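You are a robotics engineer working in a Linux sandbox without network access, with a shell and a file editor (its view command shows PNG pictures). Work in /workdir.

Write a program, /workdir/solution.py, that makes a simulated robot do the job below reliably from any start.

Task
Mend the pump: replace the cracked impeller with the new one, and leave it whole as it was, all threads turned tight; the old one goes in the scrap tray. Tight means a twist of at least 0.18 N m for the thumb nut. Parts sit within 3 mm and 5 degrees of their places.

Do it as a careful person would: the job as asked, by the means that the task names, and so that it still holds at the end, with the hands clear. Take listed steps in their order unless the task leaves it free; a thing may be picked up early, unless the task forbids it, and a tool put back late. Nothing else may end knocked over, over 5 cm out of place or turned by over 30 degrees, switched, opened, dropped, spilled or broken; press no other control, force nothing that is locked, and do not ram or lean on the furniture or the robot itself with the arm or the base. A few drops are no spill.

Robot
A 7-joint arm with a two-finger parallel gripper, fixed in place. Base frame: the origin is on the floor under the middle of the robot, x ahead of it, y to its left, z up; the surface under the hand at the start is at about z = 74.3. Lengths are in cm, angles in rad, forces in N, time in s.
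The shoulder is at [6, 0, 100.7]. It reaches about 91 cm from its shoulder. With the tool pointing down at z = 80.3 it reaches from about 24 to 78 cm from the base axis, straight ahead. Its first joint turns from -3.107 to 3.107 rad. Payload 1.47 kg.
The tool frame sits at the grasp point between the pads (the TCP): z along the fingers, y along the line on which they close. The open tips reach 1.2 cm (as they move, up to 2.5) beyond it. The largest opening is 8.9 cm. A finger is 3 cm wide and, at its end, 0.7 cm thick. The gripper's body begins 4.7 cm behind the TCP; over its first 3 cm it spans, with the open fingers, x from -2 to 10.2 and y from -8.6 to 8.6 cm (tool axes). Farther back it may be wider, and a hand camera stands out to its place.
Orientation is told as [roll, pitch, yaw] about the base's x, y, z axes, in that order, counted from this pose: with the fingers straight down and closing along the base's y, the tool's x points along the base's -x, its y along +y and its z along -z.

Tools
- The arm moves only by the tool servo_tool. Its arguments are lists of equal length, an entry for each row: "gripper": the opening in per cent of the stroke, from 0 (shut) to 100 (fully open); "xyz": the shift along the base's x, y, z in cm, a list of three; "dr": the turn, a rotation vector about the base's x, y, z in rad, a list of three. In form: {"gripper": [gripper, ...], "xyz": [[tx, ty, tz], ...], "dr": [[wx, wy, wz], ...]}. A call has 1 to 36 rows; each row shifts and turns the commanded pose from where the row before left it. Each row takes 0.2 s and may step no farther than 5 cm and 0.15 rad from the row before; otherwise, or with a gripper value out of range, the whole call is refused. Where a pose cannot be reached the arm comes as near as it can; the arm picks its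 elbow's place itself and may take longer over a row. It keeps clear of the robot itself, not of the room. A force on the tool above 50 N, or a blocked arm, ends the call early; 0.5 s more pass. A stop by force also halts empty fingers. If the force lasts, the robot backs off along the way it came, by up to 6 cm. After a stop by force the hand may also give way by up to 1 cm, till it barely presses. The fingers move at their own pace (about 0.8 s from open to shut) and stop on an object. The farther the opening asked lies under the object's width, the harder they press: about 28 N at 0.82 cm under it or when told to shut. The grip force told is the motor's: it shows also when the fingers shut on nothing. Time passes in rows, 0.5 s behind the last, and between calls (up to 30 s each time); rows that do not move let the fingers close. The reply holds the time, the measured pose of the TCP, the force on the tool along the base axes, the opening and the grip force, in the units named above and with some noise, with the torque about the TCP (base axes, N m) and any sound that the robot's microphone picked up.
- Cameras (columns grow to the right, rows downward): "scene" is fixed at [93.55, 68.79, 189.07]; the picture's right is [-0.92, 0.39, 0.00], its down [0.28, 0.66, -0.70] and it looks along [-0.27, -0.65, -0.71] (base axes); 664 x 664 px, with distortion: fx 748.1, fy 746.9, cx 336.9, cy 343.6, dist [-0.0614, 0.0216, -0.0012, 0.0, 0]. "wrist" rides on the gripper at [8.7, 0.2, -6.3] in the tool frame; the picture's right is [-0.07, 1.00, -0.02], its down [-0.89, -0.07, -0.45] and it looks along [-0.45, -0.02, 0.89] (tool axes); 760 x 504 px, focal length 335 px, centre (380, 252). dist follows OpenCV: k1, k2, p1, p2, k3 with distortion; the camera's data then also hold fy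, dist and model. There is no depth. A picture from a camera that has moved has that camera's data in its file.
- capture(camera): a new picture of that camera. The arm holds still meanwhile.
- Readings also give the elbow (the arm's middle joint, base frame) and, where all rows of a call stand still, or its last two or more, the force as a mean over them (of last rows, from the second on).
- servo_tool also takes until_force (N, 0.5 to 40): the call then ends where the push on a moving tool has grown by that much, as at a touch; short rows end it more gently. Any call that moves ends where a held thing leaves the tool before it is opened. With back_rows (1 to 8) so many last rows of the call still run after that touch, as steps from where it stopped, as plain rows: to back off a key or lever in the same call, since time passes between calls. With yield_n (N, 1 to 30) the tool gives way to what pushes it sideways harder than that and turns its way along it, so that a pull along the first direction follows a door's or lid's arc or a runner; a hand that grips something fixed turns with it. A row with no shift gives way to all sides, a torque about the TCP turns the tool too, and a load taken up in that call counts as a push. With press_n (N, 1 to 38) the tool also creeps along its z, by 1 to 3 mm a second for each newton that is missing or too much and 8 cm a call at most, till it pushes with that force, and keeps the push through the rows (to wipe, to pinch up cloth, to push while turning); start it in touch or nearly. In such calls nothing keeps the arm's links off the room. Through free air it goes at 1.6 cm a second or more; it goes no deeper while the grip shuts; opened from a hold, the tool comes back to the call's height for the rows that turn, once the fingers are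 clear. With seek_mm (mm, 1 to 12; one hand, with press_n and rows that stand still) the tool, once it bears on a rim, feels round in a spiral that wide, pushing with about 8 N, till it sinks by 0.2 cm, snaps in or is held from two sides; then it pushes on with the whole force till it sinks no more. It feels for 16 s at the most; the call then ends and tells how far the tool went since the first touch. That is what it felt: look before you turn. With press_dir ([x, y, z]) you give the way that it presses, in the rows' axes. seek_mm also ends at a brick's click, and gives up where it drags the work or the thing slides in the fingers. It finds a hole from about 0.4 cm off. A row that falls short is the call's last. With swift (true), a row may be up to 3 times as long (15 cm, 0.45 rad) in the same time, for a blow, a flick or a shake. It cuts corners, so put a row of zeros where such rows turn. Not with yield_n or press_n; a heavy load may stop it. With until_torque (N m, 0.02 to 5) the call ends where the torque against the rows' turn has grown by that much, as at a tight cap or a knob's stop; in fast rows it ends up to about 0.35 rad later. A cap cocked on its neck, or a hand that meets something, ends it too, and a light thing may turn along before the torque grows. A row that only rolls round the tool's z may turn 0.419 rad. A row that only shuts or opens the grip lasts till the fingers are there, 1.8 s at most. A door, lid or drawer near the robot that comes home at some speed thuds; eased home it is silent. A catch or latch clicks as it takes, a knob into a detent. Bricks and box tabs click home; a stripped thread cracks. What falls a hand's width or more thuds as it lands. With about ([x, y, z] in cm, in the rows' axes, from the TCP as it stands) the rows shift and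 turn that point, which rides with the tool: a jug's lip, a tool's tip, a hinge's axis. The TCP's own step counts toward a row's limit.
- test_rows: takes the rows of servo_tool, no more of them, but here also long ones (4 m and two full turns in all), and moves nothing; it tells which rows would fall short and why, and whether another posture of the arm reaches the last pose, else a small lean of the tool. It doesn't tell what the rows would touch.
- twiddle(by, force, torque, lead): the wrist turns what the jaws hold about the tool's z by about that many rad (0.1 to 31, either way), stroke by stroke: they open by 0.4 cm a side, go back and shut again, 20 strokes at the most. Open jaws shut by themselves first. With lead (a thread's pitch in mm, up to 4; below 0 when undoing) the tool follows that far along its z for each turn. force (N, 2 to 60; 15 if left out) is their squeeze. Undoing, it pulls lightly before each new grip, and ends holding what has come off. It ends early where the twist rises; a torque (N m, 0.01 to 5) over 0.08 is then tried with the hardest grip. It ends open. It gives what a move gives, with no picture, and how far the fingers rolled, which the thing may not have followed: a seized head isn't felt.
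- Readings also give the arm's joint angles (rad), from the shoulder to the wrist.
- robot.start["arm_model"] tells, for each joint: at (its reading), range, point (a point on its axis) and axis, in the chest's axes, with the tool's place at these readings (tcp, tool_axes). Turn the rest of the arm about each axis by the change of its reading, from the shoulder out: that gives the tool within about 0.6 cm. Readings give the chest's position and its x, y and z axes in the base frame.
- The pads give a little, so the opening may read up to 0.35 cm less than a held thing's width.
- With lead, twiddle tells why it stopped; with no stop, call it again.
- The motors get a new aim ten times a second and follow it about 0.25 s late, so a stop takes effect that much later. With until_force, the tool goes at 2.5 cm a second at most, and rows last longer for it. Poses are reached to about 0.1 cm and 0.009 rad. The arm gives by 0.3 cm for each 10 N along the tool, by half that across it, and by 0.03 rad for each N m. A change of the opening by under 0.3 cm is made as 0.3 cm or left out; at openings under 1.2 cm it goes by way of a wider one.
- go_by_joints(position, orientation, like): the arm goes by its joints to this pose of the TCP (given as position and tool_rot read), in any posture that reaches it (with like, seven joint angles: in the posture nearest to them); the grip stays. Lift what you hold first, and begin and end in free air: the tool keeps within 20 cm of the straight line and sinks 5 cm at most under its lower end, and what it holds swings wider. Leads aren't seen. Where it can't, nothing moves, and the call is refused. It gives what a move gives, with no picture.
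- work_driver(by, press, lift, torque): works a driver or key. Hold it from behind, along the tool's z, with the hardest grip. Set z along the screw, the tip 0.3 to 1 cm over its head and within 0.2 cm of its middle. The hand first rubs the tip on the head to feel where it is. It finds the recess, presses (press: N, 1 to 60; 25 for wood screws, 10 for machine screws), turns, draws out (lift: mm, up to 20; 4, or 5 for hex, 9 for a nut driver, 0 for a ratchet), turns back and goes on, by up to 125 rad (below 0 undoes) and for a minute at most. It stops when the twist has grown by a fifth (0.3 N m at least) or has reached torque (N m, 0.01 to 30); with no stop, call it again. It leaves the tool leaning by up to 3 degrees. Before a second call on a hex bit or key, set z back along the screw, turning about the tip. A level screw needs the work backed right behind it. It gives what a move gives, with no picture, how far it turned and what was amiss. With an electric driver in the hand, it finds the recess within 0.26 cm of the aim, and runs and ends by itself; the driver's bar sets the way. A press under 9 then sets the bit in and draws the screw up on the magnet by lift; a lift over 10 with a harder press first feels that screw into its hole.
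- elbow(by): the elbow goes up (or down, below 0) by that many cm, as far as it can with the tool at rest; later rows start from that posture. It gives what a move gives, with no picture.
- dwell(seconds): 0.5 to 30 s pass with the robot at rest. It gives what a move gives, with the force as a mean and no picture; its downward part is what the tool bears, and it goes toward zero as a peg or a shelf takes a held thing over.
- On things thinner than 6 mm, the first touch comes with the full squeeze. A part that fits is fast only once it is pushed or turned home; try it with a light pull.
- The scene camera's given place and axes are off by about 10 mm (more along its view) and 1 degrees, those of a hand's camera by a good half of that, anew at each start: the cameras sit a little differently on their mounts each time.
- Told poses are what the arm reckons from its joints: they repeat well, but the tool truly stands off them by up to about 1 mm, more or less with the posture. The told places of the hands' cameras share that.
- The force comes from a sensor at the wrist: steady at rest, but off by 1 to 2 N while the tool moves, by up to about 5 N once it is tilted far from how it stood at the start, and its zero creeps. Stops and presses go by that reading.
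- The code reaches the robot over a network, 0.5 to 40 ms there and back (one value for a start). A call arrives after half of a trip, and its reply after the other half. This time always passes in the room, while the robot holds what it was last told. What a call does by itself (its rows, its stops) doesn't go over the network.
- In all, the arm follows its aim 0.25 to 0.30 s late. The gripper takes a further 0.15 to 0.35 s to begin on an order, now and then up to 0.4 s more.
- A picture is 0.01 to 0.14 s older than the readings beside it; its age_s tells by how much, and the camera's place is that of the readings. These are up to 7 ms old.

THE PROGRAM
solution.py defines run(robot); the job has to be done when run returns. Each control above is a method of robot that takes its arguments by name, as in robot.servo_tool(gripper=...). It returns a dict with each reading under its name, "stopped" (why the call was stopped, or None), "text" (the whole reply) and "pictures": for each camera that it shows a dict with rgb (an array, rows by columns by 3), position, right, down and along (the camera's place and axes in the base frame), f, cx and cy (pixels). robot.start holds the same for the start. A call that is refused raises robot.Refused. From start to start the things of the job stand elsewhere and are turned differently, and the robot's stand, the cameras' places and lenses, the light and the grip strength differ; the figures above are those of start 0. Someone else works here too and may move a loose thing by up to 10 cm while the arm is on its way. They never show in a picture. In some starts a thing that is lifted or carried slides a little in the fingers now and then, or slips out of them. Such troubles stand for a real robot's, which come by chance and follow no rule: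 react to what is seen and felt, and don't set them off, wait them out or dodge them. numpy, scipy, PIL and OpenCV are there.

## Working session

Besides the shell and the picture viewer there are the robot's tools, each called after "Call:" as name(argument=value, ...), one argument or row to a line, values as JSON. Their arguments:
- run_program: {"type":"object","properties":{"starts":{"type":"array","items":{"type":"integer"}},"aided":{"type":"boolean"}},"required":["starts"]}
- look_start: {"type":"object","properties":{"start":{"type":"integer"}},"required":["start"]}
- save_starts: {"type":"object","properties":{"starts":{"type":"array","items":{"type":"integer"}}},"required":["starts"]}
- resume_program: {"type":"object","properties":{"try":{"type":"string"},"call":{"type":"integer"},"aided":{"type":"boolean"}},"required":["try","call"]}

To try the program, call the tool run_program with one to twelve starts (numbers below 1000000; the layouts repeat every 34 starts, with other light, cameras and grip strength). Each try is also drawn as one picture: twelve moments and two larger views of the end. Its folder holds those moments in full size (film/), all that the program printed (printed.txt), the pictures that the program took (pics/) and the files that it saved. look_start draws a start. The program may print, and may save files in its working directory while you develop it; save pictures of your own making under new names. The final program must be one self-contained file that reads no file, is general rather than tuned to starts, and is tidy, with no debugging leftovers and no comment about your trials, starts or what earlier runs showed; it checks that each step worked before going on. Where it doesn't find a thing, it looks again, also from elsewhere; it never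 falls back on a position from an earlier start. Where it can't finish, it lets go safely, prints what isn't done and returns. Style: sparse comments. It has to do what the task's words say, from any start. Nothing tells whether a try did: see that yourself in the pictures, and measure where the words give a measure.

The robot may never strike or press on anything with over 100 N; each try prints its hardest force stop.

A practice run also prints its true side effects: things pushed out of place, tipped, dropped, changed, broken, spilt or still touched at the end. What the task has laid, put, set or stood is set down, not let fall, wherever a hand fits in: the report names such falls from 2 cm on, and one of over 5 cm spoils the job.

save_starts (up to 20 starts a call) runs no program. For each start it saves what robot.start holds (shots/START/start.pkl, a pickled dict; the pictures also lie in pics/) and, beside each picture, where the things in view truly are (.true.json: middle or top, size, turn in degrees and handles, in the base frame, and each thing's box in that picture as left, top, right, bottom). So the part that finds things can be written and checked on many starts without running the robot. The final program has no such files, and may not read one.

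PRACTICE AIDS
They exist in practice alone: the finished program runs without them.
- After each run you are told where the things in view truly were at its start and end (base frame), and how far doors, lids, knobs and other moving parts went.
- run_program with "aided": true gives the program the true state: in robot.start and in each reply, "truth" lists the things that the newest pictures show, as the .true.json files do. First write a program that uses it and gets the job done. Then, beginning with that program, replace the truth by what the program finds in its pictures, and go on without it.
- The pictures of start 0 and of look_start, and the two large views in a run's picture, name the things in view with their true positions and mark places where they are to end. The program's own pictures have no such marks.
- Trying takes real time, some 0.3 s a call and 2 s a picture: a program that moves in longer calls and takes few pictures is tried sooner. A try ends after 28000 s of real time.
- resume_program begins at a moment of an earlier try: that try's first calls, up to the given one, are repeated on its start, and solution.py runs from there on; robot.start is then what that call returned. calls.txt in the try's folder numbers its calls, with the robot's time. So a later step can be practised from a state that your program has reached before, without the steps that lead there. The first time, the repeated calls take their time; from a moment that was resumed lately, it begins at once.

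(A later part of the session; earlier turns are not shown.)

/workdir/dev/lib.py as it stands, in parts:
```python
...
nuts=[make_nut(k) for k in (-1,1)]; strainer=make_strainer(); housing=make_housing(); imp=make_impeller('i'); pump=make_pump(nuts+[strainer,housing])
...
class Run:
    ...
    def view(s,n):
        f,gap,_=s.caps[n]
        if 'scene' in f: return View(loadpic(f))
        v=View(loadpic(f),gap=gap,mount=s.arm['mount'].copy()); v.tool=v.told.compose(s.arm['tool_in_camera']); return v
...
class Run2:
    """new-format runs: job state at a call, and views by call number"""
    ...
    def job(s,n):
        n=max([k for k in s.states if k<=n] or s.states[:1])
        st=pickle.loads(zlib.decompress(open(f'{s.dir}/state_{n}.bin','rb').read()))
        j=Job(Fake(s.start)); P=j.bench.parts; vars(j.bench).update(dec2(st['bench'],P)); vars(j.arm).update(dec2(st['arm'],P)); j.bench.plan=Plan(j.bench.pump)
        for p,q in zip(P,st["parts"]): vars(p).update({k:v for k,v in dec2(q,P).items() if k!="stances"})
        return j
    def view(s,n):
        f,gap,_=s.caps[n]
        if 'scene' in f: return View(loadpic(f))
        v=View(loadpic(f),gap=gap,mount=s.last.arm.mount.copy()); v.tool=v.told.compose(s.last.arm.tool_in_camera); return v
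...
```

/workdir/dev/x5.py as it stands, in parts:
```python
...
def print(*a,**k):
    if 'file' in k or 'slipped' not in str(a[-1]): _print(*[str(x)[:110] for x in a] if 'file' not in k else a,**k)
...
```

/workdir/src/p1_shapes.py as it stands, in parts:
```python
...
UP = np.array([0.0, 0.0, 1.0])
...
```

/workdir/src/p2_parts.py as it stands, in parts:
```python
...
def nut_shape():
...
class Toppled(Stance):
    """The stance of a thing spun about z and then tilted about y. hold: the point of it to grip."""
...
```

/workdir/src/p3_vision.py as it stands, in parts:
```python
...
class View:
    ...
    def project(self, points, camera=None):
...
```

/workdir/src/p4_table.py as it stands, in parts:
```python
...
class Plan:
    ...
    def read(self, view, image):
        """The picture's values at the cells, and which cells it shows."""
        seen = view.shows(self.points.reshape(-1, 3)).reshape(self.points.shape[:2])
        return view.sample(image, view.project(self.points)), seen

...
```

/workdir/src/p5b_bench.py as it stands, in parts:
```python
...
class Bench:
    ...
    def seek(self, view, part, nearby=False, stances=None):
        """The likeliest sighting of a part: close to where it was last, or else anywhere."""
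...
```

```bash
cd /workdir && cat src/p3_vision.py; cat dev/tail.py dev/hi.sh; ls runs/032_start64 | head -50
```

```text
# ---------------------------------------------------------------- pictures

def fingers_shape(gap):
    """The fingers and their links, generously, in the tool's frame."""
    shape, tip = Shape(), finger_reach(gap)
    for side in (-1, 1):
        for width, half, end in ((1.0, 1.7, tip + 0.2), (1.8, 1.8, tip - 1.6), (5.5, 2.2, tip - 3.6)):
            y = sorted([side * (gap / 2 - 0.1), side * (gap / 2 + width)])
            shape.box([-half, y[0], -7.0], [half, y[1], end])
    return shape


class View:
    """A picture with its camera, and the hand as it stood then."""

    def __init__(self, picture, tool=None, gap=STROKE, mount=None):
        self.rgb = np.asarray(picture["rgb"], np.uint8)
        self.told = Pose(picture["position"],
                         np.column_stack([picture[k] for k in ("right", "down", "along")]))
        self.focal = np.array([picture["f"], picture.get("fy", picture["f"])], float)
        self.centre = np.array([picture["cx"], picture["cy"]], float) - 0.5
        self.lens = np.array(picture.get("dist", np.zeros(5)), float)
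        self.size = np.array(self.rgb.shape[1::-1])
        self.tool, self.gap = tool, gap
        self.mount = np.zeros(6) if mount is None else mount
        self.tone = np.log(cv2.GaussianBlur(self.rgb.astype(np.float32), (0, 0), 0.7) + 25)

    def camera(self, mount=None):
        return self.told.nudged(np.r_[self.mount if mount is None else mount, 0])

    def project(self, points, camera=None):
        q = (camera or self.camera()).to_local(points)
        xy = q[..., :2] / np.maximum(q[..., 2:], 0.1)
        if self.lens.any():
            k1, k2, p1, p2, k3 = self.lens
            x, y = np.clip(xy[..., 0], -2, 2), np.clip(xy[..., 1], -2, 2)
            r2 = x * x + y * y
            k = 1 + r2 * (k1 + r2 * (k2 + r2 * k3))
            xy = np.stack([x * k + 2 * p1 * x * y + p2 * (r2 + 2 * x * x),
                           y * k + 2 * p2 * x * y + p1 * (r2 + 2 * y * y)], -1)
        return xy * self.focal + self.centre

    def shows(self, points, margin=3):
        """Which points are in the frame and not behind the fingers."""
        px = self.project(points)
        inside = ((px > margin) & (px < self.size - 1 - margin)).all(-1)
        if self.tool is not None:
            eye = self.tool.to_local(self.camera().p)
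            inside &= ~fingers_shape(self.gap).hides(self.tool.to_local(points), eye)
        return inside

    def sample(self, image, px):
        px = px.astype(np.float32)
        return cv2.remap(image, px[..., 0], px[..., 1], cv2.INTER_LINEAR, borderMode=cv2.BORDER_REPLICATE)

    @cached_property
    def edge_field(self):
        """Edge direction as a double-angle vector, of length up to 1."""
        gx = cv2.Sobel(self.tone, cv2.CV_32F, 1, 0, scale=1 / 8)
        gy = cv2.Sobel(self.tone, cv2.CV_32F, 0, 1, scale=1 / 8)
        parts = np.dstack([(gx * gx - gy * gy).mean(2), (2 * gx * gy).mean(2), (gx * gx + gy * gy).mean(2)])
        parts = cv2.GaussianBlur(parts, (0, 0), 1.5)
        return parts[..., :2] / (parts[..., 2:] + 4 * np.median(parts[..., 2]) + 3e-5)


class Edges:
    """The edge points of a shape that a view should show."""

    def __init__(self, view, shape, pose):
        eye = pose.to_local(view.camera().p)
        points, tangents = shape.seen_from(eye)
        self.keep = ~shape.hides(points, eye) & view.shows(pose.to_world(points))
        self.view, self.points, self.tangents = view, points[self.keep], tangents[self.keep]
        self.px = view.project(pose.to_world(self.points))
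        self.along = unit(view.project(pose.to_world(self.points + 0.02 * self.tangents)) - self.px)
        self.normal = self.along[:, ::-1] * [1, -1]

    def match(self, reach):
        """Offset to the likeliest picture edge across each point, and its clearness (0 to 1)."""
        if not len(self.px):
            return np.zeros(0), np.zeros(0)
        steps = np.arange(-np.ceil(reach) - 1.5, np.ceil(reach) + 1.6, 0.5)
        across = self.px[:, None] + steps[:, None] * self.normal[:, None]
        profile = np.mean([self.view.sample(self.view.tone, across + k * self.along[:, None])
                           for k in (-2, -1, 0, 1, 2)], 0)
        slope = np.sqrt(((profile[:, 2:] - profile[:, :-2]) ** 2).mean(2))
        left, middle, right = slope[:, :-2], slope[:, 1:-1], slope[:, 2:]
        offset = steps[2:-2] + 0.25 * (right - left) / np.maximum(2 * middle - left - right, 1e-6)
        clear = np.where((middle >= left) & (middle > right), middle ** 2 / (middle ** 2 + 0.02 ** 2), 0)
        merit = clear * np.sqrt(middle) * np.exp(-0.5 * (offset / (0.6 * reach)) ** 2)
        best = np.arange(len(merit)), merit.argmax(1)
        return np.where(merit[best] > 0, offset[best], 0), np.where(merit[best] > 0, clear[best], 0)


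def fit(views, shape, start, spread, reaches=(7, 6, 5, 4, 4, 3, 3, 2, 2), mount_spread=None):
    """Moves a shape onto the pictures' edges. spread: how far each of Pose.nudged's seven
    values may be off. With mount_spread, the views' shared camera mount is fitted too."""
    spread = np.r_[spread, np.zeros(6) if mount_spread is None else mount_spread]
    free = np.flatnonzero(spread)
    x = np.r_[np.zeros(7), views[0].mount]
    for reach in reaches:
        pose = start.nudged(x)
        normal, gradient = np.diag(spread[free] ** -2.0), -x[free] / spread[free] ** 2
        for view in views:
            edges = Edges(view, shape, pose)
            offset, clear = edges.match(reach)
            columns = []
            for i in free:
                y = x + 1e-4 * (np.arange(13) == i)
                moved = view.project(start.nudged(y).to_world(edges.points), view.camera(y[7:] if i > 6 else None))
                columns.append(((moved - edges.px) * edges.normal).sum(1) / 1e-4)
            jacobian = np.column_stack(columns)
            weight = clear / (1 + (offset / (0.35 * reach)) ** 2)
            normal = normal + jacobian.T @ (jacobian * weight[:, None])
            gradient = gradient + jacobian.T @ (offset * weight)
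        x[free] += np.linalg.solve(normal, gradient)
        if mount_spread is not None:
            views[0].mount[:] = x[7:]
    return start.nudged(x)


def reconcile(sightings, shape, spread, mount_spread):
    """The one upright pose, and the camera mount, that best explain where each view saw the shape."""
    points, first = shape.rows[::20, :3], sightings[0][1]
    start = Pose(first.p, first.yaw, first.scale)
    seen = [view.project(pose.to_world(points)) for view, pose in sightings]
    spread = np.r_[spread, mount_spread]

    def misfit(weights):
        x = weights * spread
        world = start.nudged(x).to_world(points)
        return np.concatenate([(view.project(world, view.camera(x[7:])) - px).ravel()
                               for (view, _), px in zip(sightings, seen)] + [weights])

    x = spread * least_squares(misfit, np.zeros(13), loss="soft_l1").x
    sightings[0][0].mount[:] = x[7:]
    return start.nudged(x)


def agreement(view, shape, pose):
    """The share of a shape's visible edge points that lie on an edge of the picture:
    the mean of that for all, and that for the direction in which it is least."""
    edges = Edges(view, shape, pose)
    offset, clear = edges.match(2)
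    marks = clear * np.exp(-0.5 * (offset / 0.9) ** 2)
    facing = (edges.normal @ np.array([heading(a)[:2] for a in np.arange(6) * np.pi / 6]).T) ** 2
    least = (marks @ facing / (facing.sum(0) + 1)).min()
    return float(marks.sum() / max(len(marks), 0.3 * len(shape.rows)) + least) / 2


def edge_scores(view, shape, pose, shifts):
    """How well the shape lies on edges, for each shift of it from this pose."""
    edges = Edges(view, shape, pose)
    if len(edges.px) < 4:
        return np.zeros(len(shifts))
    nx, ny = edges.normal.T
    field = view.sample(view.edge_field, view.project(pose.to_world(edges.points) + shifts[:, None]))
    marks = field[..., 0] * (nx * nx - ny * ny) + field[..., 1] * 2 * nx * ny
    return marks.sum(1) / max(len(nx), 0.5 * len(shape.rows))


def square_grid(count, step):
    line = (np.arange(count) - (count - 1) / 2) * step
    return np.array([[x, y, 0.0] for x in line for y in line])


def search(view, stance, near, radius, scales, keep, sketch=None, allowed=None):
    """Likely poses of a stance within radius of near and at its height. The wide search
    goes by the sketch, or else by the rings round an upright axis, and where allowed."""
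    rings = stance.shape.rows[:, 7] > 0
    sketch = sketch or (Stance(stance.shape.only(rings), 0.0) if rings.any() else stance)
    yaws = np.arange(0, sketch.period, min(1.4 / sketch.span, 0.42)) if sketch.period else [0.0]
    eye, level = view.camera().p, near[2] + sketch.shape.rows[:, 2].mean()
    tile, peaks = min(2 * radius, max(0.25 * (eye[2] - level), 1)), []
    for shift in square_grid(int(np.ceil(2 * radius / tile)), tile):
        centre = near + shift
        px = view.project(at_height(centre, level))
        if np.linalg.norm(shift) > radius + tile / 2 or (np.abs(px - view.size / 2) > view.size / 2 + 30).any():
            continue
        step = max(2.2 * np.linalg.norm(at_height(centre, level) - eye) / view.focal[0], 0.06)
        shifts = square_grid(int(np.ceil(tile / step)), step)
        if allowed:
            shifts = shifts[allowed(at_height(centre, level) + shifts)]
        for scale in scales if len(shifts) else []:
            for yaw in yaws:
                scores = edge_scores(view, sketch.shape, Pose(centre, yaw, scale), shifts)
                peaks.append((scores.max(), centre + shifts[scores.argmax()], scale, step))
    found = []
    for _, centre, scale, step in sorted(peaks, key=lambda peak: -peak[0]):
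        if len(found) == keep:
            break
        if any(flat_distance(centre, other.p) < 3 * step for other in found):
            continue
        shifts = square_grid(5, 0.6 * step)
        yaws = np.arange(0, stance.period, np.clip(1.2 * step / stance.span, 0.04, 0.15)) if stance.period else [0.0]
        table = np.array([edge_scores(view, stance.shape, Pose(centre, yaw, scale), shifts) for yaw in yaws])
        i, j = np.unravel_index(table.argmax(), table.shape)
        found.append(Pose(centre + shifts[j], yaws[i], scale))
    return found


def turned_right(view, stance, pose):
    """Of the turns that look alike, the one that the telling detail bears out, or else one that hides it."""
    def merit(other):
        return agreement(view, stance.detail, other) if Edges(view, stance.detail, other).keep.mean() > 0.2 else 0.25

    return max((pose.spun(alias) for alias in stance.aliases), key=merit)


def colours(view, points):
    """Two hue values and, counting less, the brightness at each point."""
    red, green, blue = view.sample(view.tone, view.project(points)[None])[0].T
    return np.c_[np.tanh(1.5 * (red - green)), np.tanh(green - blue), 0.2 * green]


def colours_inside(view, shape, pose):
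    points = shape.rows[:, :3]
    points = pose.to_world(0.75 * points + 0.25 * points.mean(0))
    return colours(view, points)[view.shows(points)]


def likeness(seen, colour):
    return 1 / (1 + (np.linalg.norm(seen - colour, axis=-1) / 0.3) ** 4)


def find_in_hand(view, stance, expected):
    """A held part's pose, which may have slid or swung between the pads; None if it is not made out."""
    tool, shape = view.tool, stance.shape
    pivot = tool.to_world(UP * (finger_reach(view.gap) - 0.5))
    shifts = square_grid(21, 0.1)[:, [0, 2, 1]] @ tool.R.T
    tried = []
    for swing in np.arange(-6, 7) * 0.06:
        for twist in np.arange(-4, 5) * 0.03 if stance.period else [0.0]:
            pose = expected.swung(turn(tool.R[:, 1] * swing) @ turn(expected.R[:, 2] * twist), pivot)
            scores = edge_scores(view, shape, pose, shifts)
            tried.append((scores.max(), pose.shifted(shifts[scores.argmax()])))
    slid = [pose for _, pose in sorted(tried, key=lambda entry: -entry[0])[:4]]
    spin = 0.05 * bool(stance.period)
    steady = [fit([view], shape, start, [0.3, 0.3, 0.3, 0, 0, spin, 0])
              for start in (expected, Pose(slid[0].p, expected.R, expected.scale))]
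    loose = [fit([view], shape, start, [0.3, 0.3, 0.3, 0.05, 0.05, spin, 0]) for start in slid]
    merits = [agreement(view, shape, pose) - 0.03 * (pose in loose) for pose in steady + loose]
    return (steady + loose)[np.argmax(merits)] if max(merits) > 0.4 else None




import pickle,time,sys,traceback,base64,zlib,json
LOG=open('log.txt','w',buffering=1)
def log(*a): print(*a,file=LOG)
SKIP=('t','position','tool_rot','wrist_force','ft_torque','finger_gap','gripper_force','joint angles','elbow','chest position','chest axes',"joints allow a turn about the tool's z of",'mean force','stops so far')
class Spy:
    def __init__(s,r): s.r=r; s.start=r.start; s.Refused=r.Refused; s.n=0
    def __getattr__(s,name):
        def f(**k):
            try: l=getattr(s.r,name)(**k)
            except s.Refused as e: log('  REFUSED',name,str(e)[:150]); raise
            s.n+=1
            if name=='capture': log('  #%d capture'%s.n); return l
            if 'position' not in l: log('  #%d'%s.n,name,l['text']); return l
            o={a[-6:]:np.round(b,2).tolist() for a,b in k.items() if a not in('gripper','xyz','dr','like','orientation')}
            d=np.round(np.r_[np.sum(k['xyz'],0),np.sum(k['dr'],0)[2]],2).tolist() if 'xyz' in k else ''
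            log('  #%d'%s.n,name[:5],len(k.get('xyz',[])),d,o or '','t',l['t'],'p',l['position'],'r',l['tool_rot'],'F',l['wrist_force'],'T',l['ft_torque'][2],'gap',l['finger_gap'],l['gripper_force'],'q',np.round(l['joint angles'],1).tolist(),[x[:110] for x in l['text'].split('\n') if x.split(':')[0] not in SKIP] or '')
            return l
        return f
Pose.__repr__=lambda s:'<%s yaw %.1f tilt %.1f s %.3f>'%(s.p.round(2).tolist(),np.degrees(s.yaw),np.degrees(s.tilt),s.scale)
Part.__repr__=lambda s:s.name+('' if not s.seat.p[0] else 'AB'[int(s.seat.p[0]>0)])
Stance.__repr__=lambda s:'st%.2f'%s.tilt
Grip.__repr__=lambda s:'G(%.2f,%.2f,%.2f)'%s
Sighting.__repr__=lambda s:'%.2f %s %s'%s
def enc(x,parts):
    if isinstance(x,Pose): return ('P',x.p,x.R,x.scale)
    if isinstance(x,Part): return ('T',parts.index(x))
    if isinstance(x,Stance): return ('S',[(i,p.stances.index(x)) for i,p in enumerate(parts) if x in p.stances][0])
    if isinstance(x,dict): return ('D',[(enc(k,parts),enc(v,parts)) for k,v in x.items()])
    if isinstance(x,(list,tuple,set)): return ('L',type(x).__name__,[enc(v,parts) for v in x])
    if isinstance(x,np.ndarray) and x.size>999 and x.dtype==float: x=np.round(x*128).astype(np.float16)/128
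    return ('V',x)
def dec(x,parts):
    if x[0]=='P': return Pose(*x[1:])
    if x[0]=='T': return parts[x[1]]
    if x[0]=='S': return parts[x[1][0]].stances[x[1][1]]
    if x[0]=='D': return {dec(k,parts):dec(v,parts) for k,v in x[1]}
    if x[0]=='L': return dict(list=list,tuple=tuple,set=set)[x[1]](dec(v,parts) for v in x[2])
    return x[1].astype(float) if getattr(x[1],'dtype',0)==np.float16 else x[1]
def dump(j):
    P=j.bench.parts; keep=lambda o,skip:enc({k:v for k,v in vars(o).items() if k not in skip and not isinstance(v,Shape)},P)
    st=dict(step=STEP[0],bench=keep(j.bench,('whole','plan')),arm=keep(j.arm,('robot','reading')),parts=[keep(p,("stances",)) for p in P])
    open('state_%d.bin'%j.robot.n,'wb').write(zlib.compress(pickle.dumps(st)))
def restore(robot,blob,n):
    st=pickle.loads(zlib.decompress(base64.b64decode(blob))); spy=Spy(robot); spy.n=n
    if 'position' not in spy.start: spy.start=spy.dwell(seconds=0.5)
    spy.start=dict(spy.start,pictures={'wrist':dict(rgb=np.zeros((9,9,3)),position=[0,0,0],right=[1,0,0],down=[0,1,0],along=[0,0,1],f=1,cx=1,cy=1)})
    j=RealJob(spy); P=j.bench.parts; vars(j.bench).update(dec(st['bench'],P)); vars(j.arm).update(dec(st['arm'],P)); j.bench.plan=Plan(j.bench.pump)
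    for p,s in zip(P,st["parts"]): vars(p).update({k:v for k,v in dec(s,P).items() if k!="stances"})
    FIRST[0]=st['step']
    return j
STEP=[0]; FIRST=[0]; RealJob=Job
def sh(x): return x.round(2).tolist() if isinstance(x,np.ndarray) else round(float(x),2) if isinstance(x,float) else '' if isinstance(x,View) else [sh(y) for y in x if not isinstance(y,View)] if type(x) in (list,tuple) else x
def trace(cls,name):
    f=getattr(cls,name)
    def g(self,*a,**k):
        if name not in RESULT: log('>',name,*map(sh,a),'@',self.robot.n)
        if name in SAVE: dump(self)
        t=time.process_time(); r=f(self,*a,**k); t=time.process_time()-t
        if name in RESULT: log('<',name,*map(sh,a),'=',sh(r),'(%.1fs)'%t if t>1 else '',Pose([0,0,0],TOOL_DOWN).compose(a[0].in_hand) if name=='check_grip' else '')
        if name=='survey': log('< survey',self.bench.pump,self.arm.mount.round(3),'tray',self.bench.tray,'new',self.bench.new.pose)
        return r
    setattr(cls,name,g)
RESULT=('seek','choose_spot','check_grip','choose_grip','can_turn','hover','close_on','set_down','is_square')
SAVE=('unseat','park','come_over','insert','start_nut','tighten','press_home','turn_over','scrap','withdraw')
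for _n in SAVE+RESULT+('survey','run_down','locate'): trace(Job if hasattr(Job,_n) else Bench,_n)
_steps=Job.steps
def _logged(self):
    def wrapstep(i,name,step):
        def g():
            STEP[0]=i; log('=== STEP',i,name,'@',self.robot.n)
            try: step()
            except Trouble as e: log('!!!',type(e).__name__,e); print('#%d'%self.robot.n,'step',i,e); raise
        return name,g
    return [wrapstep(i,*s) for i,s in enumerate(_steps(self))][FIRST[0]:]
Job.steps=_logged
real_run=run
#!/bin/bash
# hi.sh run from-call lines
awk -v n="$2" '$1=="#"n{f=1} f' /workdir/runs/$1/log.txt | grep -v "^  #" | sed -E 's/ s [0-9.]+>/>/; s/thumb //; s/ impeller//; s/, /,/g; s/ tilt 0.0//; s/ \([0-9.]+s\)//; s/ +/ /g; s/\[G.*\] =/../' | grep -v -E "^< (hover|close_on|is_square|set_down).*= True|^> (locate|come_over)|True \[st.*= (-|0\.[0-2])" | head -$3 | cut -c1-110
calls.txt
film
film.png
log.txt
pics
printed.txt
solution.py
state_129.bin
state_132.bin
state_152.bin
state_164.bin
state_171.bin
state_180.bin
state_187.bin
state_192.bin
state_20.bin
state_223.bin
state_237.bin
state_261.bin
state_283.bin
state_294.bin
state_306.bin
state_314.bin
state_329.bin
state_341.bin
state_349.bin
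state_363.bin
state_401.bin
state_404.bin
state_426.bin
state_482.bin
state_487.bin
state_499.bin
state_508.bin
state_515.bin
state_527.bin
state_534.bin
state_545.bin
state_558.bin
state_603.bin
state_606.bin
state_625.bin
state_647.bin
state_71.bin
state_78.bin
```

```bash
cd /workdir && dev/hi.sh 032_start64 395 120; ls runs/032_start64/pics | tail -50 | tr '\n' ' '; cat dev/lib.py
```

```text
> press_home nutA 0 @ 401
=== STEP 10 screw on the second nut @ 404
< seek nutB True [st0.89] = 0.71 st0.89 <[64.5,-26.22,73.31] yaw 45.8 tilt 34.0> 
< choose_grip nutB [] = G(3.94,-0.15,-0.90) 
< seek nutB = 0.63 st1.57 <[64.22,-26.8,73.12] yaw 23.4> 
< choose_grip nutB [] = G(3.55,-0.30,-0.45) 
< seek nutB = 0.59 st0.89 <[63.9,-26.33,73.37] yaw 85.9 tilt 30.4> 
< choose_grip nutB [] = G(4.64,-0.30,-0.90) 
< seek nutB = 0.67 st0.89 <[64.22,-26.6,73.13] yaw 95.5> 
< choose_grip nutB [] = G(4.81,-0.30,-1.30) 
< seek nutB = 0.63 st0.89 <[63.79,-26.8,73.14] yaw 102.2 tilt 17.7> 
< can_turn nutB = False 
< close_on nutB G(4.92,-0.30,-1.30) = False 
< seek nutB True [st0.89] = 0.73 st0.89 <[63.76,-26.32,73.37] yaw 116.7 tilt 29.8> 
< choose_grip nutB .. None 
< seek nutB True [st0.89] = 0.63 st0.89 <[63.73,-26.27,73.56] yaw 118.4 tilt 31.0> 
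< choose_grip nutB .. None 
< seek nutB True [st0.89] = 0.53 st0.89 <[64.06,-26.12,73.63] yaw 103.1 tilt 28.4> 
< seek nutB True [st0.89] = 0.40 st0.89 <[63.55,-26.9,73.24] yaw -156.3 tilt 34.4> 
< seek nutB = 0.48 st0.00 <[64.16,-26.82,73.12] yaw 0.0> 
< seek nutB True [st0.89] = 0.49 st0.89 <[64.59,-26.21,73.64] yaw 41.6 tilt 37.4> 
< seek nutB = 0.55 st0.00 <[64.01,-26.79,73.16] yaw 0.0 tilt 10.6> 
< seek nutB True [st0.89] = 0.39 st0.89 <[64.07,-26.8,73.12] yaw -166.4> 
< seek nutB = 0.47 st1.57 <[55.89,-45.05,74.17] yaw 46.0> 
< seek nutB True [st0.89] = 0.45 st0.89 <[63.71,-26.24,73.65] yaw 139.2 tilt 22.7> 
< seek nutB = 0.46 st3.14 <[64.42,-26.96,73.12] yaw 0.0> 
< seek nutB True [st0.89] = 0.58 st0.89 <[65.01,-26.51,74.26] yaw 19.7 tilt 34.9> 
< seek nutB = 0.46 st1.57 <[68.83,-35.45,74.17] yaw 137.0> 
< seek nutB = 0.36 st0.89 <[17.67,-76.19,73.12] yaw 83.5> 
< seek nutB = 0.43 st1.57 <[28.31,11.76,73.13] yaw 46.2> 
< seek nutB True [st0.89] = 0.44 st0.89 <[64.31,-26.7,73.12] yaw -107.7> 
< seek nutB = 0.42 st0.89 <[64.31,-26.71,73.12] yaw -111.8> 
< choose_grip nutB .. G(3.49,-0.15,-0.45) 
< seek nutB = 0.41 st0.89 <[64.24,-26.5,73.15] yaw 63.4 tilt 15.1> 
< choose_grip nutB .. G(4.25,-0.45,0.00) 
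< seek nutB = 0.46 st0.00 <[65.97,-27.76,74.28] yaw 3.1 tilt 22.4> 
< choose_grip nutB .. G(-2.32,-0.30,0.00) 
< seek nutB = 0.45 st0.89 <[64.06,-26.85,73.12] yaw 44.8> 
< choose_grip nutB .. G(3.92,-0.15,-1.30) 
< seek nutB = 0.42 st1.57 <[64.23,-26.78,73.12] yaw 21.9> 
< choose_grip nutB .. G(3.52,-0.30,-0.45) 
< seek nutB = 0.41 st0.89 <[64.36,-26.75,73.13] yaw 16.3> 
< choose_grip nutB .. G(3.43,-0.30,-0.90) 
< seek nutB = 0.40 st0.89 <[64.61,-27.02,73.12] yaw 22.4 tilt 23.6> 
< is_square nutB = False 
> park nutB @ 482
< choose_spot nutB [] = [[66.77,-10.23,73.12],4.8] 
< check_grip nutB = None <[0.63,-0.23,-3.83] yaw -177.6 tilt 33.7>
!!! Mishap the nut slipped from the fingers
=== STEP 10 screw on the second nut @ 487
< seek nutB True [st0.89] = 0.70 st0.89 <[66.62,-10.87,73.12] yaw 153.9> 
< choose_grip nutB [] = G(2.69,0.00,0.00) 
< seek nutB = 0.78 st3.14 <[66.56,-11.09,73.12] yaw 0.0> 
< choose_grip nutB [] = G(-2.32,0.00,0.00) 
< seek nutB = 0.77 st3.14 <[66.58,-11.15,73.12] yaw 0.0> 
< can_turn nutB = True 
> turn_over nutB @ 499
!!! Mishap the nut slipped from the fingers
=== STEP 10 screw on the second nut @ 508
< seek nutB True [st3.14] = 0.38 st3.14 <[66.69,-11.71,74.3] yaw 95.4 tilt 39.8> 
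< seek nutB = 0.75 st3.14 <[66.64,-11.13,73.12] yaw 0.0> 
< choose_grip nutB [] = G(-2.32,0.00,0.00) 
< seek nutB = 0.75 st3.14 <[66.57,-11.21,73.12] yaw 0.0> 
< can_turn nutB = True 
> turn_over nutB @ 515
< seek nutB True [st1.57] = 0.77 st1.57 <[66.84,-11.07,73.12] yaw 93.8> 
< choose_grip nutB [] = G(4.78,0.00,0.00) 
< seek nutB = 0.78 st1.57 <[66.82,-11.17,73.12] yaw 94.3> 
< can_turn nutB = True 
> turn_over nutB @ 534
< seek nutB True [st0.00] = 0.80 st0.00 <[66.9,-11.75,73.12] yaw 0.0> 
< choose_grip nutB [] = G(-2.32,0.00,0.00) 
< seek nutB = 0.77 st0.00 <[66.84,-11.77,73.12] yaw 0.0> 
< can_turn nutB = False 
> start_nut nutB @ 558
< check_grip nutB = None <[0.18,-0.03,-2.85] yaw -0.0>
> run_down nutB @ 572
> press_home nutB 0 @ 603
=== STEP 11 tighten the first nut @ 606
> tighten nutA @ 606
=== STEP 12 tighten the second nut @ 625
> tighten nutB @ 625
> withdraw @ 647
485_wrist.json 485_wrist.png 488_wrist.json 488_wrist.png 490_wrist.json 490_wrist.png 492_wrist.json 492_wrist.png 494_wrist.json 494_wrist.png 497_wrist.json 497_wrist.png 499_wrist.json 499_wrist.png 501_wrist.json 501_wrist.png 505_wrist.json 505_wrist.png 511_wrist.json 511_wrist.png 516_wrist.json 516_wrist.png 519_wrist.json 519_wrist.png 524_wrist.json 524_wrist.png 527_wrist.json 527_wrist.png 537_wrist.json 537_wrist.png 542_wrist.json 542_wrist.png 546_wrist.json 546_wrist.png 552_wrist.json 552_wrist.png 564_wrist.json 564_wrist.png 568_wrist.json 568_wrist.png 584_wrist.json 584_wrist.png 588_wrist.json 588_wrist.png 603_wrist.json 603_wrist.png 607_wrist.json 607_wrist.png 617_wrist.json 617_wrist.png import glob
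exec(''.join(open(f).read() for f in sorted(glob.glob('src/p[1-6]*.py'))+['dev/tools.py']))
import time,re
Pose.__repr__=lambda s:'<%s yaw %.1f tilt %.1f s %.3f>'%(s.p.round(2).tolist(),np.degrees(s.yaw),np.degrees(s.tilt),s.scale)
def truth(s):
    T={}
    for c in ('scene','wrist'):
        for t in json.load(open(f'shots/{s}/pics/000_{c}.true.json'))['things']:
            if 'centre' in t: T.setdefault(t['name'],t)
    return T
def truepump(s):
    T=truth(s%34); tp=T['pump strainer']
    return Pose(at_height(tp['centre'],T['new impeller']['foot_top_z'][0]),np.radians(tp['yaw']),tp['size'][0]/15.06)
def startviews(s):
    d=pickle.load(open(f'shots/{s}/start.pkl','rb'))
    tool=Pose(d['position'],Rotation.from_euler('xyz',d['tool_rot']).as_matrix()@TOOL_DOWN)
    return View(d['pictures']['wrist'],tool,d['finger_gap']),View(d['pictures']['scene']),d
def runviews(run,s):
    w,_,_=startviews(s); tic=w.told.inverse().compose(w.tool); mount=np.zeros(6); out=[]
    for f in sorted(glob.glob(f'runs/{run:03d}_start{s}/pics/*_wrist.png')):
        if '000_' in f: continue
        v=View(loadpic(f),mount=mount); v.tool=v.told.compose(tic); out.append(v)
    return out
nuts=[make_nut(k) for k in (-1,1)]; strainer=make_strainer(); housing=make_housing(); imp=make_impeller('i'); pump=make_pump(nuts+[strainer,housing])
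import zlib
def dec(x):
    if x[0]=='P': return Pose(*x[1:])
    if x[0]=='T': return x[1]
    if x[0]=='D': return {dec(k):dec(v) for k,v in x[1]}
    if x[0]=='L': return [dec(v) for v in x[2]]
    return x[1]
class Run:
    """pictures of a run by call number, with the calibrated mount"""
    def __init__(s,run,start):
        s.dir=d=f'runs/{run:03d}_start{start}'; s.start=start
        fs=sorted(glob.glob(d+'/state_*.bin'),key=lambda f:int(re.findall(r'_(\d+)\.bin',f)[0]))
        st=pickle.loads(zlib.decompress(open(fs[-1],'rb').read())); s.job=dec(st['job']); s.arm=dec(st['arm']); s.parts=[dec(p) for p in st['parts']]
        s.pump=s.job['pump']; s.lines=open(d+'/log.txt').read().split('\n')
        pics=sorted((f for f in glob.glob(d+'/pics/*.png') if '/000_' not in f),key=lambda f:int(f.split('/')[-1].split('_')[0])); s.caps={}; gap=8.88; k=0
        for i,l in enumerate(s.lines):
            m=re.search(r' gap ([\d.]+)',l)
            if m: gap=float(m[1])
            m=re.match(r'  #(\d+) capture',l)
            if m and k<len(pics): s.caps[int(m[1])]=(pics[k],gap,s.lines[i+1]); k+=1
    def view(s,n):
        f,gap,_=s.caps[n]
        if 'scene' in f: return View(loadpic(f))
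        v=View(loadpic(f),gap=gap,mount=s.arm['mount'].copy()); v.tool=v.told.compose(s.arm['tool_in_camera']); return v
    def find(s,pat): return [n for n,(f,g,l) in s.caps.items() if re.search(pat,l)]
def parsepose(l):
    m=re.search(r'<\[([^\]]+)\] yaw ([-\d.]+) tilt ([\d.]+) s ([\d.]+)>',l)
    return m and Pose([float(x) for x in m[1].split(',')],np.radians(float(m[2])),float(m[4]))
HANDF=Pose([0,0,0],TOOL_DOWN)
class Fake:
    def __init__(s,start): s.start=pickle.load(open(f'shots/{start%34}/start.pkl','rb'))
def surveyed(r):
    j=Job(Fake(r.start)); b=j.bench; b.pump=r.pump; V=[r.view(n) for n in list(r.caps)[:8]][::-1]
    for v in V+[r.view(n) for n in list(r.caps)[8:] if 'wrist' in r.caps[n][0]]*0:
        b.tray=b.tray or find_tray(v,b.pump)
    b.take_stock(V); return j,V
Stance.__repr__=lambda s:'st%.2f'%s.tilt
Sighting.__repr__=lambda s:'%.2f %s %s'%s
def dec2(x,parts):
    if x[0]=='P': return Pose(*x[1:])
    if x[0]=='T': return parts[x[1]]
    if x[0]=='S': return parts[x[1][0]].stances[x[1][1]]
    if x[0]=='D': return {dec2(k,parts):dec2(v,parts) for k,v in x[1]}
    if x[0]=='L': return dict(list=list,tuple=tuple,set=set)[x[1]](dec2(v,parts) for v in x[2])
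    return x[1].astype(float) if getattr(x[1],'dtype',0)==np.float16 else x[1]
class Run2:
    """new-format runs: job state at a call, and views by call number"""
    def __init__(s,run,start):
        s.dir=d=f'runs/{run:03d}_start{start}'; s.start=start
        s.states=sorted(int(re.findall(r'_(\d+)\.bin',f)[0]) for f in glob.glob(d+'/state_*.bin'))
        s.lines=open(d+'/log.txt').read().split('\n')
        pics=sorted((f for f in glob.glob(d+'/pics/*.png') if '/000_' not in f),key=lambda f:int(f.split('/')[-1].split('_')[0])); s.caps={}; gap=8.88; k=0
        for i,l in enumerate(s.lines):
            m=re.search(r' gap ([\d.]+)',l)
            if m: gap=float(m[1])
            m=re.match(r'  #(\d+) capture',l)
            if m and k<len(pics): s.caps[int(m[1])]=(pics[k],gap,s.lines[i+1]); k+=1
        s.last=s.job(10**6)
    def job(s,n):
        n=max([k for k in s.states if k<=n] or s.states[:1])
        st=pickle.loads(zlib.decompress(open(f'{s.dir}/state_{n}.bin','rb').read()))
        j=Job(Fake(s.start)); P=j.bench.parts; vars(j.bench).update(dec2(st['bench'],P)); vars(j.arm).update(dec2(st['arm'],P)); j.bench.plan=Plan(j.bench.pump)
        for p,q in zip(P,st["parts"]): vars(p).update({k:v for k,v in dec2(q,P).items() if k!="stances"})
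        return j
    def view(s,n):
        f,gap,_=s.caps[n]
        if 'scene' in f: return View(loadpic(f))
        v=View(loadpic(f),gap=gap,mount=s.last.arm.mount.copy()); v.tool=v.told.compose(s.last.arm.tool_in_camera); return v
    def find(s,pat): return [n for n,(f,g,l) in s.caps.items() if re.search(pat,l)]
```

```bash
cd /workdir && cat dev/tools.py && cat > dev/t22.py <<'E'
exec(open('dev/lib.py').read())
r=Run2(32,64)
ns=[n for n in r.caps if 404<n<482]
print(ns)
ims=[]
for n in ns[:12]:
    v=r.view(n); c=v.project(np.array([64.2,-26.7,74.0]))
    x,y=int(c[0]),int(c[1]); im=np.pad(v.rgb,((100,100),(100,100),(0,0)))
    x=np.clip(x,0,759); y=np.clip(y,0,503)
    im=im[y+100-80:y+100+80,x+100-80:x+100+80]
    ims.append(cv2.resize(im,(320,320),interpolation=cv2.INTER_CUBIC))
from PIL import Image
Image.fromarray(np.vstack([np.hstack(ims[i:i+4]) for i in (0,4,8)])).save('v/lean64.png')
E
python dev/t22.py; dev/hi.sh 032_start64 120 14
```

```text
import json,glob,sys,os,pickle
from PIL import Image
def loadpic(path):
    d=json.load(open(path[:-4]+'.json')); d['rgb']=np.array(Image.open(path).convert('RGB')); return d
def draw(view,shape,pose,sc=2,crop=True,img=None,pad=15):
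    e=Edges(view,shape,pose); off,cl=e.match(2)
    im=cv2.resize(view.rgb,None,fx=sc,fy=sc,interpolation=cv2.INTER_CUBIC) if img is None else img
    for p,o,c in zip(e.px,off,cl):
        good=c*np.exp(-0.5*(o/0.9)**2)
        q=np.round((p+0.5)*sc-0.5).astype(int); cv2.circle(im,tuple(int(x) for x in q),1,(0,255,0) if good>0.5 else (255,0,0),-1)
    if crop and len(e.px):
        lo=np.maximum(e.px.min(0)-pad,0)*sc; hi=(e.px.max(0)+pad)*sc
        im=im[int(lo[1]):int(hi[1]),int(lo[0]):int(hi[0])]
    return im
def sheet(ims,out,cols=3,cell=600,labels=None):
    W=np.zeros((cell*((len(ims)+cols-1)//cols),cell*cols,3),np.uint8)
    for i,im in enumerate(ims):
        k=cell/max(im.shape[:2]); im=cv2.resize(im,(max(1,int(im.shape[1]*k)),max(1,int(im.shape[0]*k))),interpolation=cv2.INTER_AREA if k<1 else cv2.INTER_CUBIC)
        if labels: cv2.putText(im,str(labels[i]),(3,14),0,0.5,(255,0,255),1)
        W[(i//cols)*cell:(i//cols)*cell+im.shape[0],(i%cols)*cell:(i%cols)*cell+im.shape[1]]=im
    Image.fromarray(W).save(out)
[407, 411, 416, 421, 424, 429, 431, 433, 435, 437, 439, 441, 443, 445, 447, 449, 451, 455, 460, 465, 468, 473, 476]
> park nutB @ 129
< choose_spot nutB [] = [[57.11,-17.62,73.12],-2.32] 
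!!! Mishap the nut slipped from the fingers
=== STEP 2 take off the second nut @ 132
< seek nutB = 0.71 st0.89 <[64.26,-26.8,73.13] yaw 23.0> 
< choose_grip nutB [] = G(3.54,-0.30,-0.45) 
< seek nutB = 0.59 st0.89 <[64.77,-26.83,73.21] yaw 32.4 tilt 24.4> 
< choose_grip nutB [] = G(3.71,-0.15,-1.30) 
< seek nutB = 0.64 st1.57 <[64.13,-26.82,73.12] yaw 9.7> 
< choose_grip nutB [] = G(3.31,-0.45,-1.30) 
< seek nutB = 0.76 st0.89 <[64.21,-26.81,73.12] yaw 64.8> 
< choose_grip nutB [] = G(4.27,-0.45,-0.45) 
< seek nutB = 0.62 st0.89 <[64.13,-26.55,73.05] yaw 58.1 tilt 13.7> 
=== STEP 3 take off the strainer @ 152
```

View /workdir/v/lean64.png

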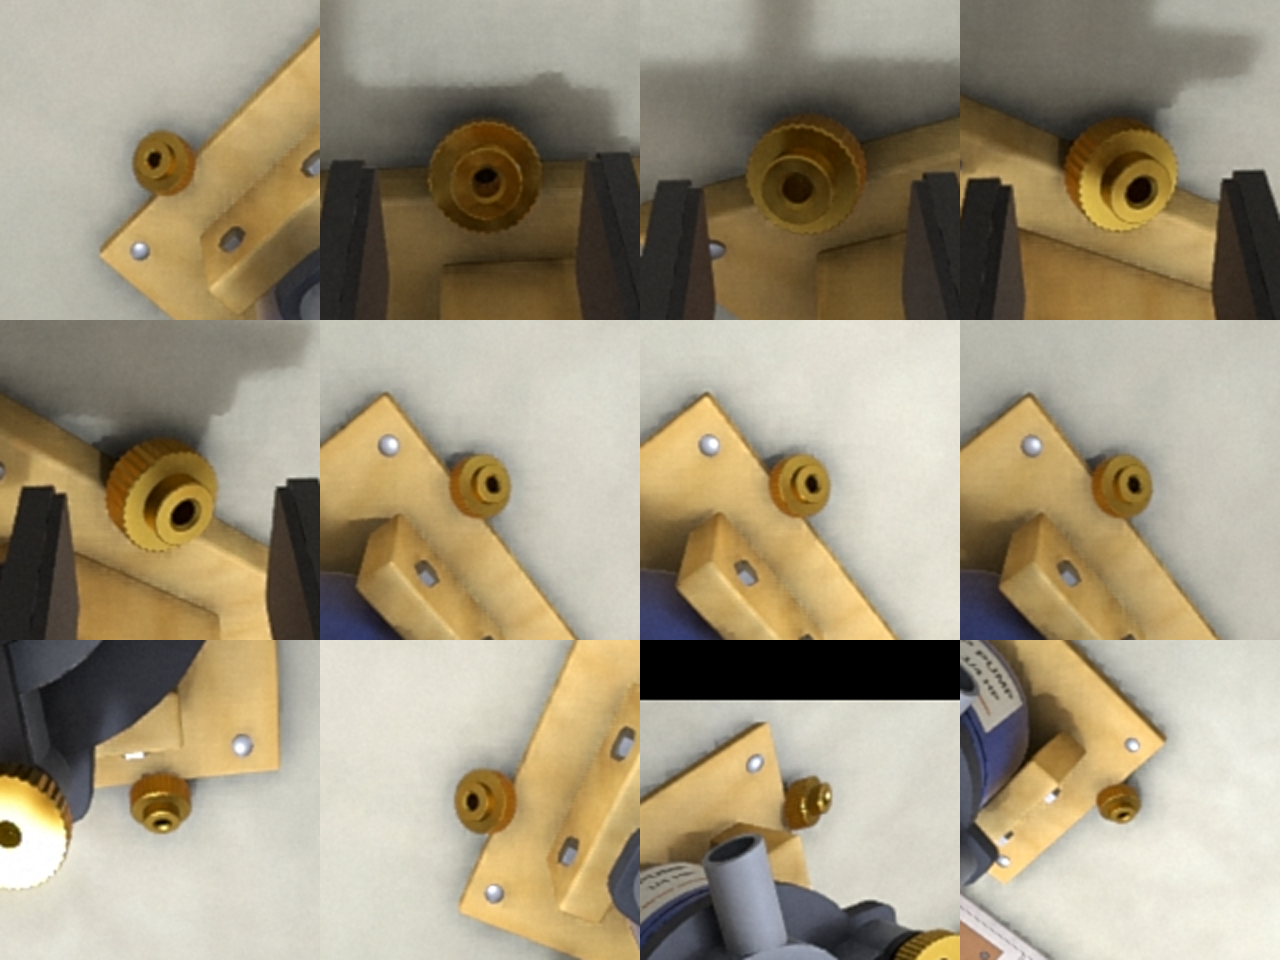

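```bash
cd /workdir && cat > dev/t22.py <<'E'
exec(open('dev/lib.py').read())
r=Run2(32,64)
ns=[n for n in r.caps if 132<n<152 or 404<n<482]
for extra in (None,2.45):
  print('extra',extra)
  for n in ns[:20]:
    j=r.job(404); b=j.bench; p=b.nuts[1]; p.misses=[]
    if extra: p.stances.append(Toppled(nut_shape(),extra,1.13*UP,2.56))
    v=r.view(n); t=time.time()
    print(n,b.seek(v,p,True),'|',b.seek(v,p,True,[p.stances[1]]) if not extra else '','%.1f'%(time.time()-t))
E
python dev/t22.py | sed -E 's/ s [0-9.]+>/>/g'
```

```text
extra None
135 0.71 st0.89 <[64.26, -26.8, 73.13] yaw 22.9 tilt 0.0> | 0.70 st0.89 <[64.62, -26.39, 73.45] yaw 71.7 tilt 26.9> 0.6
139 0.61 st0.89 <[64.38, -26.73, 73.13] yaw 16.9 tilt 0.0> | 0.58 st0.89 <[64.59, -26.56, 73.17] yaw 48.5 tilt 18.0> 1.5
142 0.65 st1.57 <[64.13, -26.82, 73.12] yaw 7.4 tilt 0.0> | 0.59 st0.89 <[64.06, -26.5, 73.07] yaw 65.2 tilt 17.6> 1.5
147 0.74 st0.89 <[64.2, -26.81, 73.12] yaw 59.8 tilt 0.0> | 0.60 st0.89 <[64.09, -26.23, 73.21] yaw 54.4 tilt 30.4> 0.6
407 0.72 st0.00 <[64.04, -26.78, 73.33] yaw 0.0 tilt 11.8> | 0.71 st0.89 <[64.72, -26.38, 73.43] yaw 34.6 tilt 32.5> 0.8
411 0.63 st1.57 <[64.23, -26.8, 73.12] yaw 23.3 tilt 0.0> | 0.51 st0.89 <[64.02, -27.0, 72.99] yaw 53.0 tilt 3.6> 1.5
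416 0.61 st0.89 <[64.33, -26.39, 73.24] yaw 63.3 tilt 17.0> | 0.61 st0.89 <[64.33, -26.39, 73.24] yaw 63.3 tilt 17.0> 1.6
421 0.60 st0.89 <[64.57, -27.01, 73.01] yaw 35.1 tilt 18.7> | 0.48 st0.89 <[64.22, -26.9, 73.07] yaw 67.9 tilt 7.8> 1.5
424 0.62 st0.89 <[64.14, -26.39, 73.09] yaw 54.7 tilt 17.5> | 0.60 st0.89 <[64.15, -26.39, 73.12] yaw 54.7 tilt 15.7> 1.5
429 0.73 st0.00 <[64.18, -27.01, 73.86] yaw 0.9 tilt 20.3> | 0.72 st0.89 <[64.62, -26.34, 73.36] yaw 62.4 tilt 34.8> 0.8
431 0.73 st0.00 <[64.18, -27.16, 73.49] yaw 0.4 tilt 21.2> | 0.71 st0.89 <[64.67, -26.36, 73.42] yaw 62.4 tilt 34.4> 0.8
433 0.72 st0.00 <[64.23, -27.01, 73.85] yaw 1.1 tilt 21.4> | 0.72 st0.89 <[64.69, -26.36, 73.38] yaw 65.7 tilt 34.7> 0.8
435 0.68 st0.00 <[64.16, -26.82, 73.12] yaw 0.0 tilt 0.0> | 0.60 st0.89 <[64.27, -26.06, 73.01] yaw 64.9 tilt 30.2> 0.8
437 0.76 st0.00 <[64.02, -26.79, 73.16] yaw 0.0 tilt 10.6> | 0.62 st3.14 <[63.84, -26.94, 73.26] yaw 4.9 tilt 35.3> 0.8
439 0.58 st0.89 <[64.08, -26.79, 73.12] yaw -165.9 tilt 0.0> | 0.52 st3.14 <[64.66, -26.72, 73.12] yaw 0.0 tilt 0.0> 0.7
441 0.67 st3.14 <[64.42, -26.96, 73.12] yaw 0.0 tilt 0.0> | 0.67 st3.14 <[64.42, -26.96, 73.12] yaw 0.0 tilt 0.0> 0.8
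443 0.73 st0.00 <[64.22, -26.79, 73.13] yaw 0.0 tilt 0.0> | 0.72 st3.14 <[64.28, -26.69, 74.17] yaw 0.0 tilt 0.0> 0.4
445 -0.41 st0.89 <[64.83, -26.66, 73.16] yaw 59.3 tilt 22.6> | -0.41 st0.89 <[64.83, -26.66, 73.16] yaw 59.3 tilt 22.6> 0.1
447 -0.40 st0.89 <[64.13, -26.55, 73.05] yaw 58.1 tilt 13.7> | -0.40 st0.89 <[64.13, -26.55, 73.05] yaw 58.1 tilt 13.7> 0.1
449 -0.28 st0.00 <[61.87, -26.21, 73.12] yaw 0.0 tilt 0.0> | -0.28 st3.14 <[61.88, -26.21, 73.12] yaw 0.0 tilt 0.0> 0.3
extra 2.45
135 0.71 st0.89 <[64.26, -26.8, 73.13] yaw 22.9 tilt 0.0> |  0.7
139 0.72 st2.45 <[64.17, -26.85, 73.14] yaw -134.6 tilt 0.0> |  1.6
142 0.67 st2.45 <[64.07, -26.89, 73.12] yaw -134.0 tilt 0.0> |  1.7
147 0.74 st0.89 <[64.2, -26.81, 73.12] yaw 59.8 tilt 0.0> |  0.7
407 0.71 st2.45 <[64.2, -26.8, 73.12] yaw -135.9 tilt 0.0> |  0.6
411 0.63 st1.57 <[64.23, -26.8, 73.12] yaw 23.3 tilt 0.0> |  1.8
416 0.69 st2.45 <[64.17, -26.84, 73.14] yaw -134.5 tilt 0.0> |  1.8
421 0.83 st2.45 <[64.18, -26.87, 73.12] yaw -132.8 tilt 0.0> |  1.7
424 0.80 st2.45 <[64.19, -26.85, 73.13] yaw -134.1 tilt 0.0> |  1.6
429 0.72 st2.45 <[64.14, -26.84, 73.12] yaw -135.0 tilt 0.0> |  0.7
431 0.72 st2.45 <[64.18, -26.84, 73.12] yaw -130.6 tilt 0.0> |  0.6
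433 0.71 st2.45 <[64.18, -26.84, 73.12] yaw -132.5 tilt 0.0> |  0.6
435 0.74 st2.45 <[64.18, -26.82, 73.12] yaw -135.0 tilt 0.0> |  0.6
437 0.75 st2.45 <[64.19, -26.84, 73.12] yaw -133.2 tilt 0.0> |  0.6
439 0.70 st2.45 <[64.11, -26.82, 73.12] yaw -135.2 tilt 0.0> |  0.7
441 0.67 st3.14 <[64.42, -26.96, 73.12] yaw 0.0 tilt 0.0> |  0.7
443 0.73 st0.00 <[64.22, -26.79, 73.13] yaw 0.0 tilt 0.0> |  0.6
445 -0.41 st0.89 <[64.83, -26.66, 73.16] yaw 59.3 tilt 22.6> |  0.1
447 -0.40 st0.89 <[64.13, -26.55, 73.05] yaw 58.1 tilt 13.7> |  0.0
449 -0.28 st0.00 <[61.87, -26.21, 73.12] yaw 0.0 tilt 0.0> |  0.3
```

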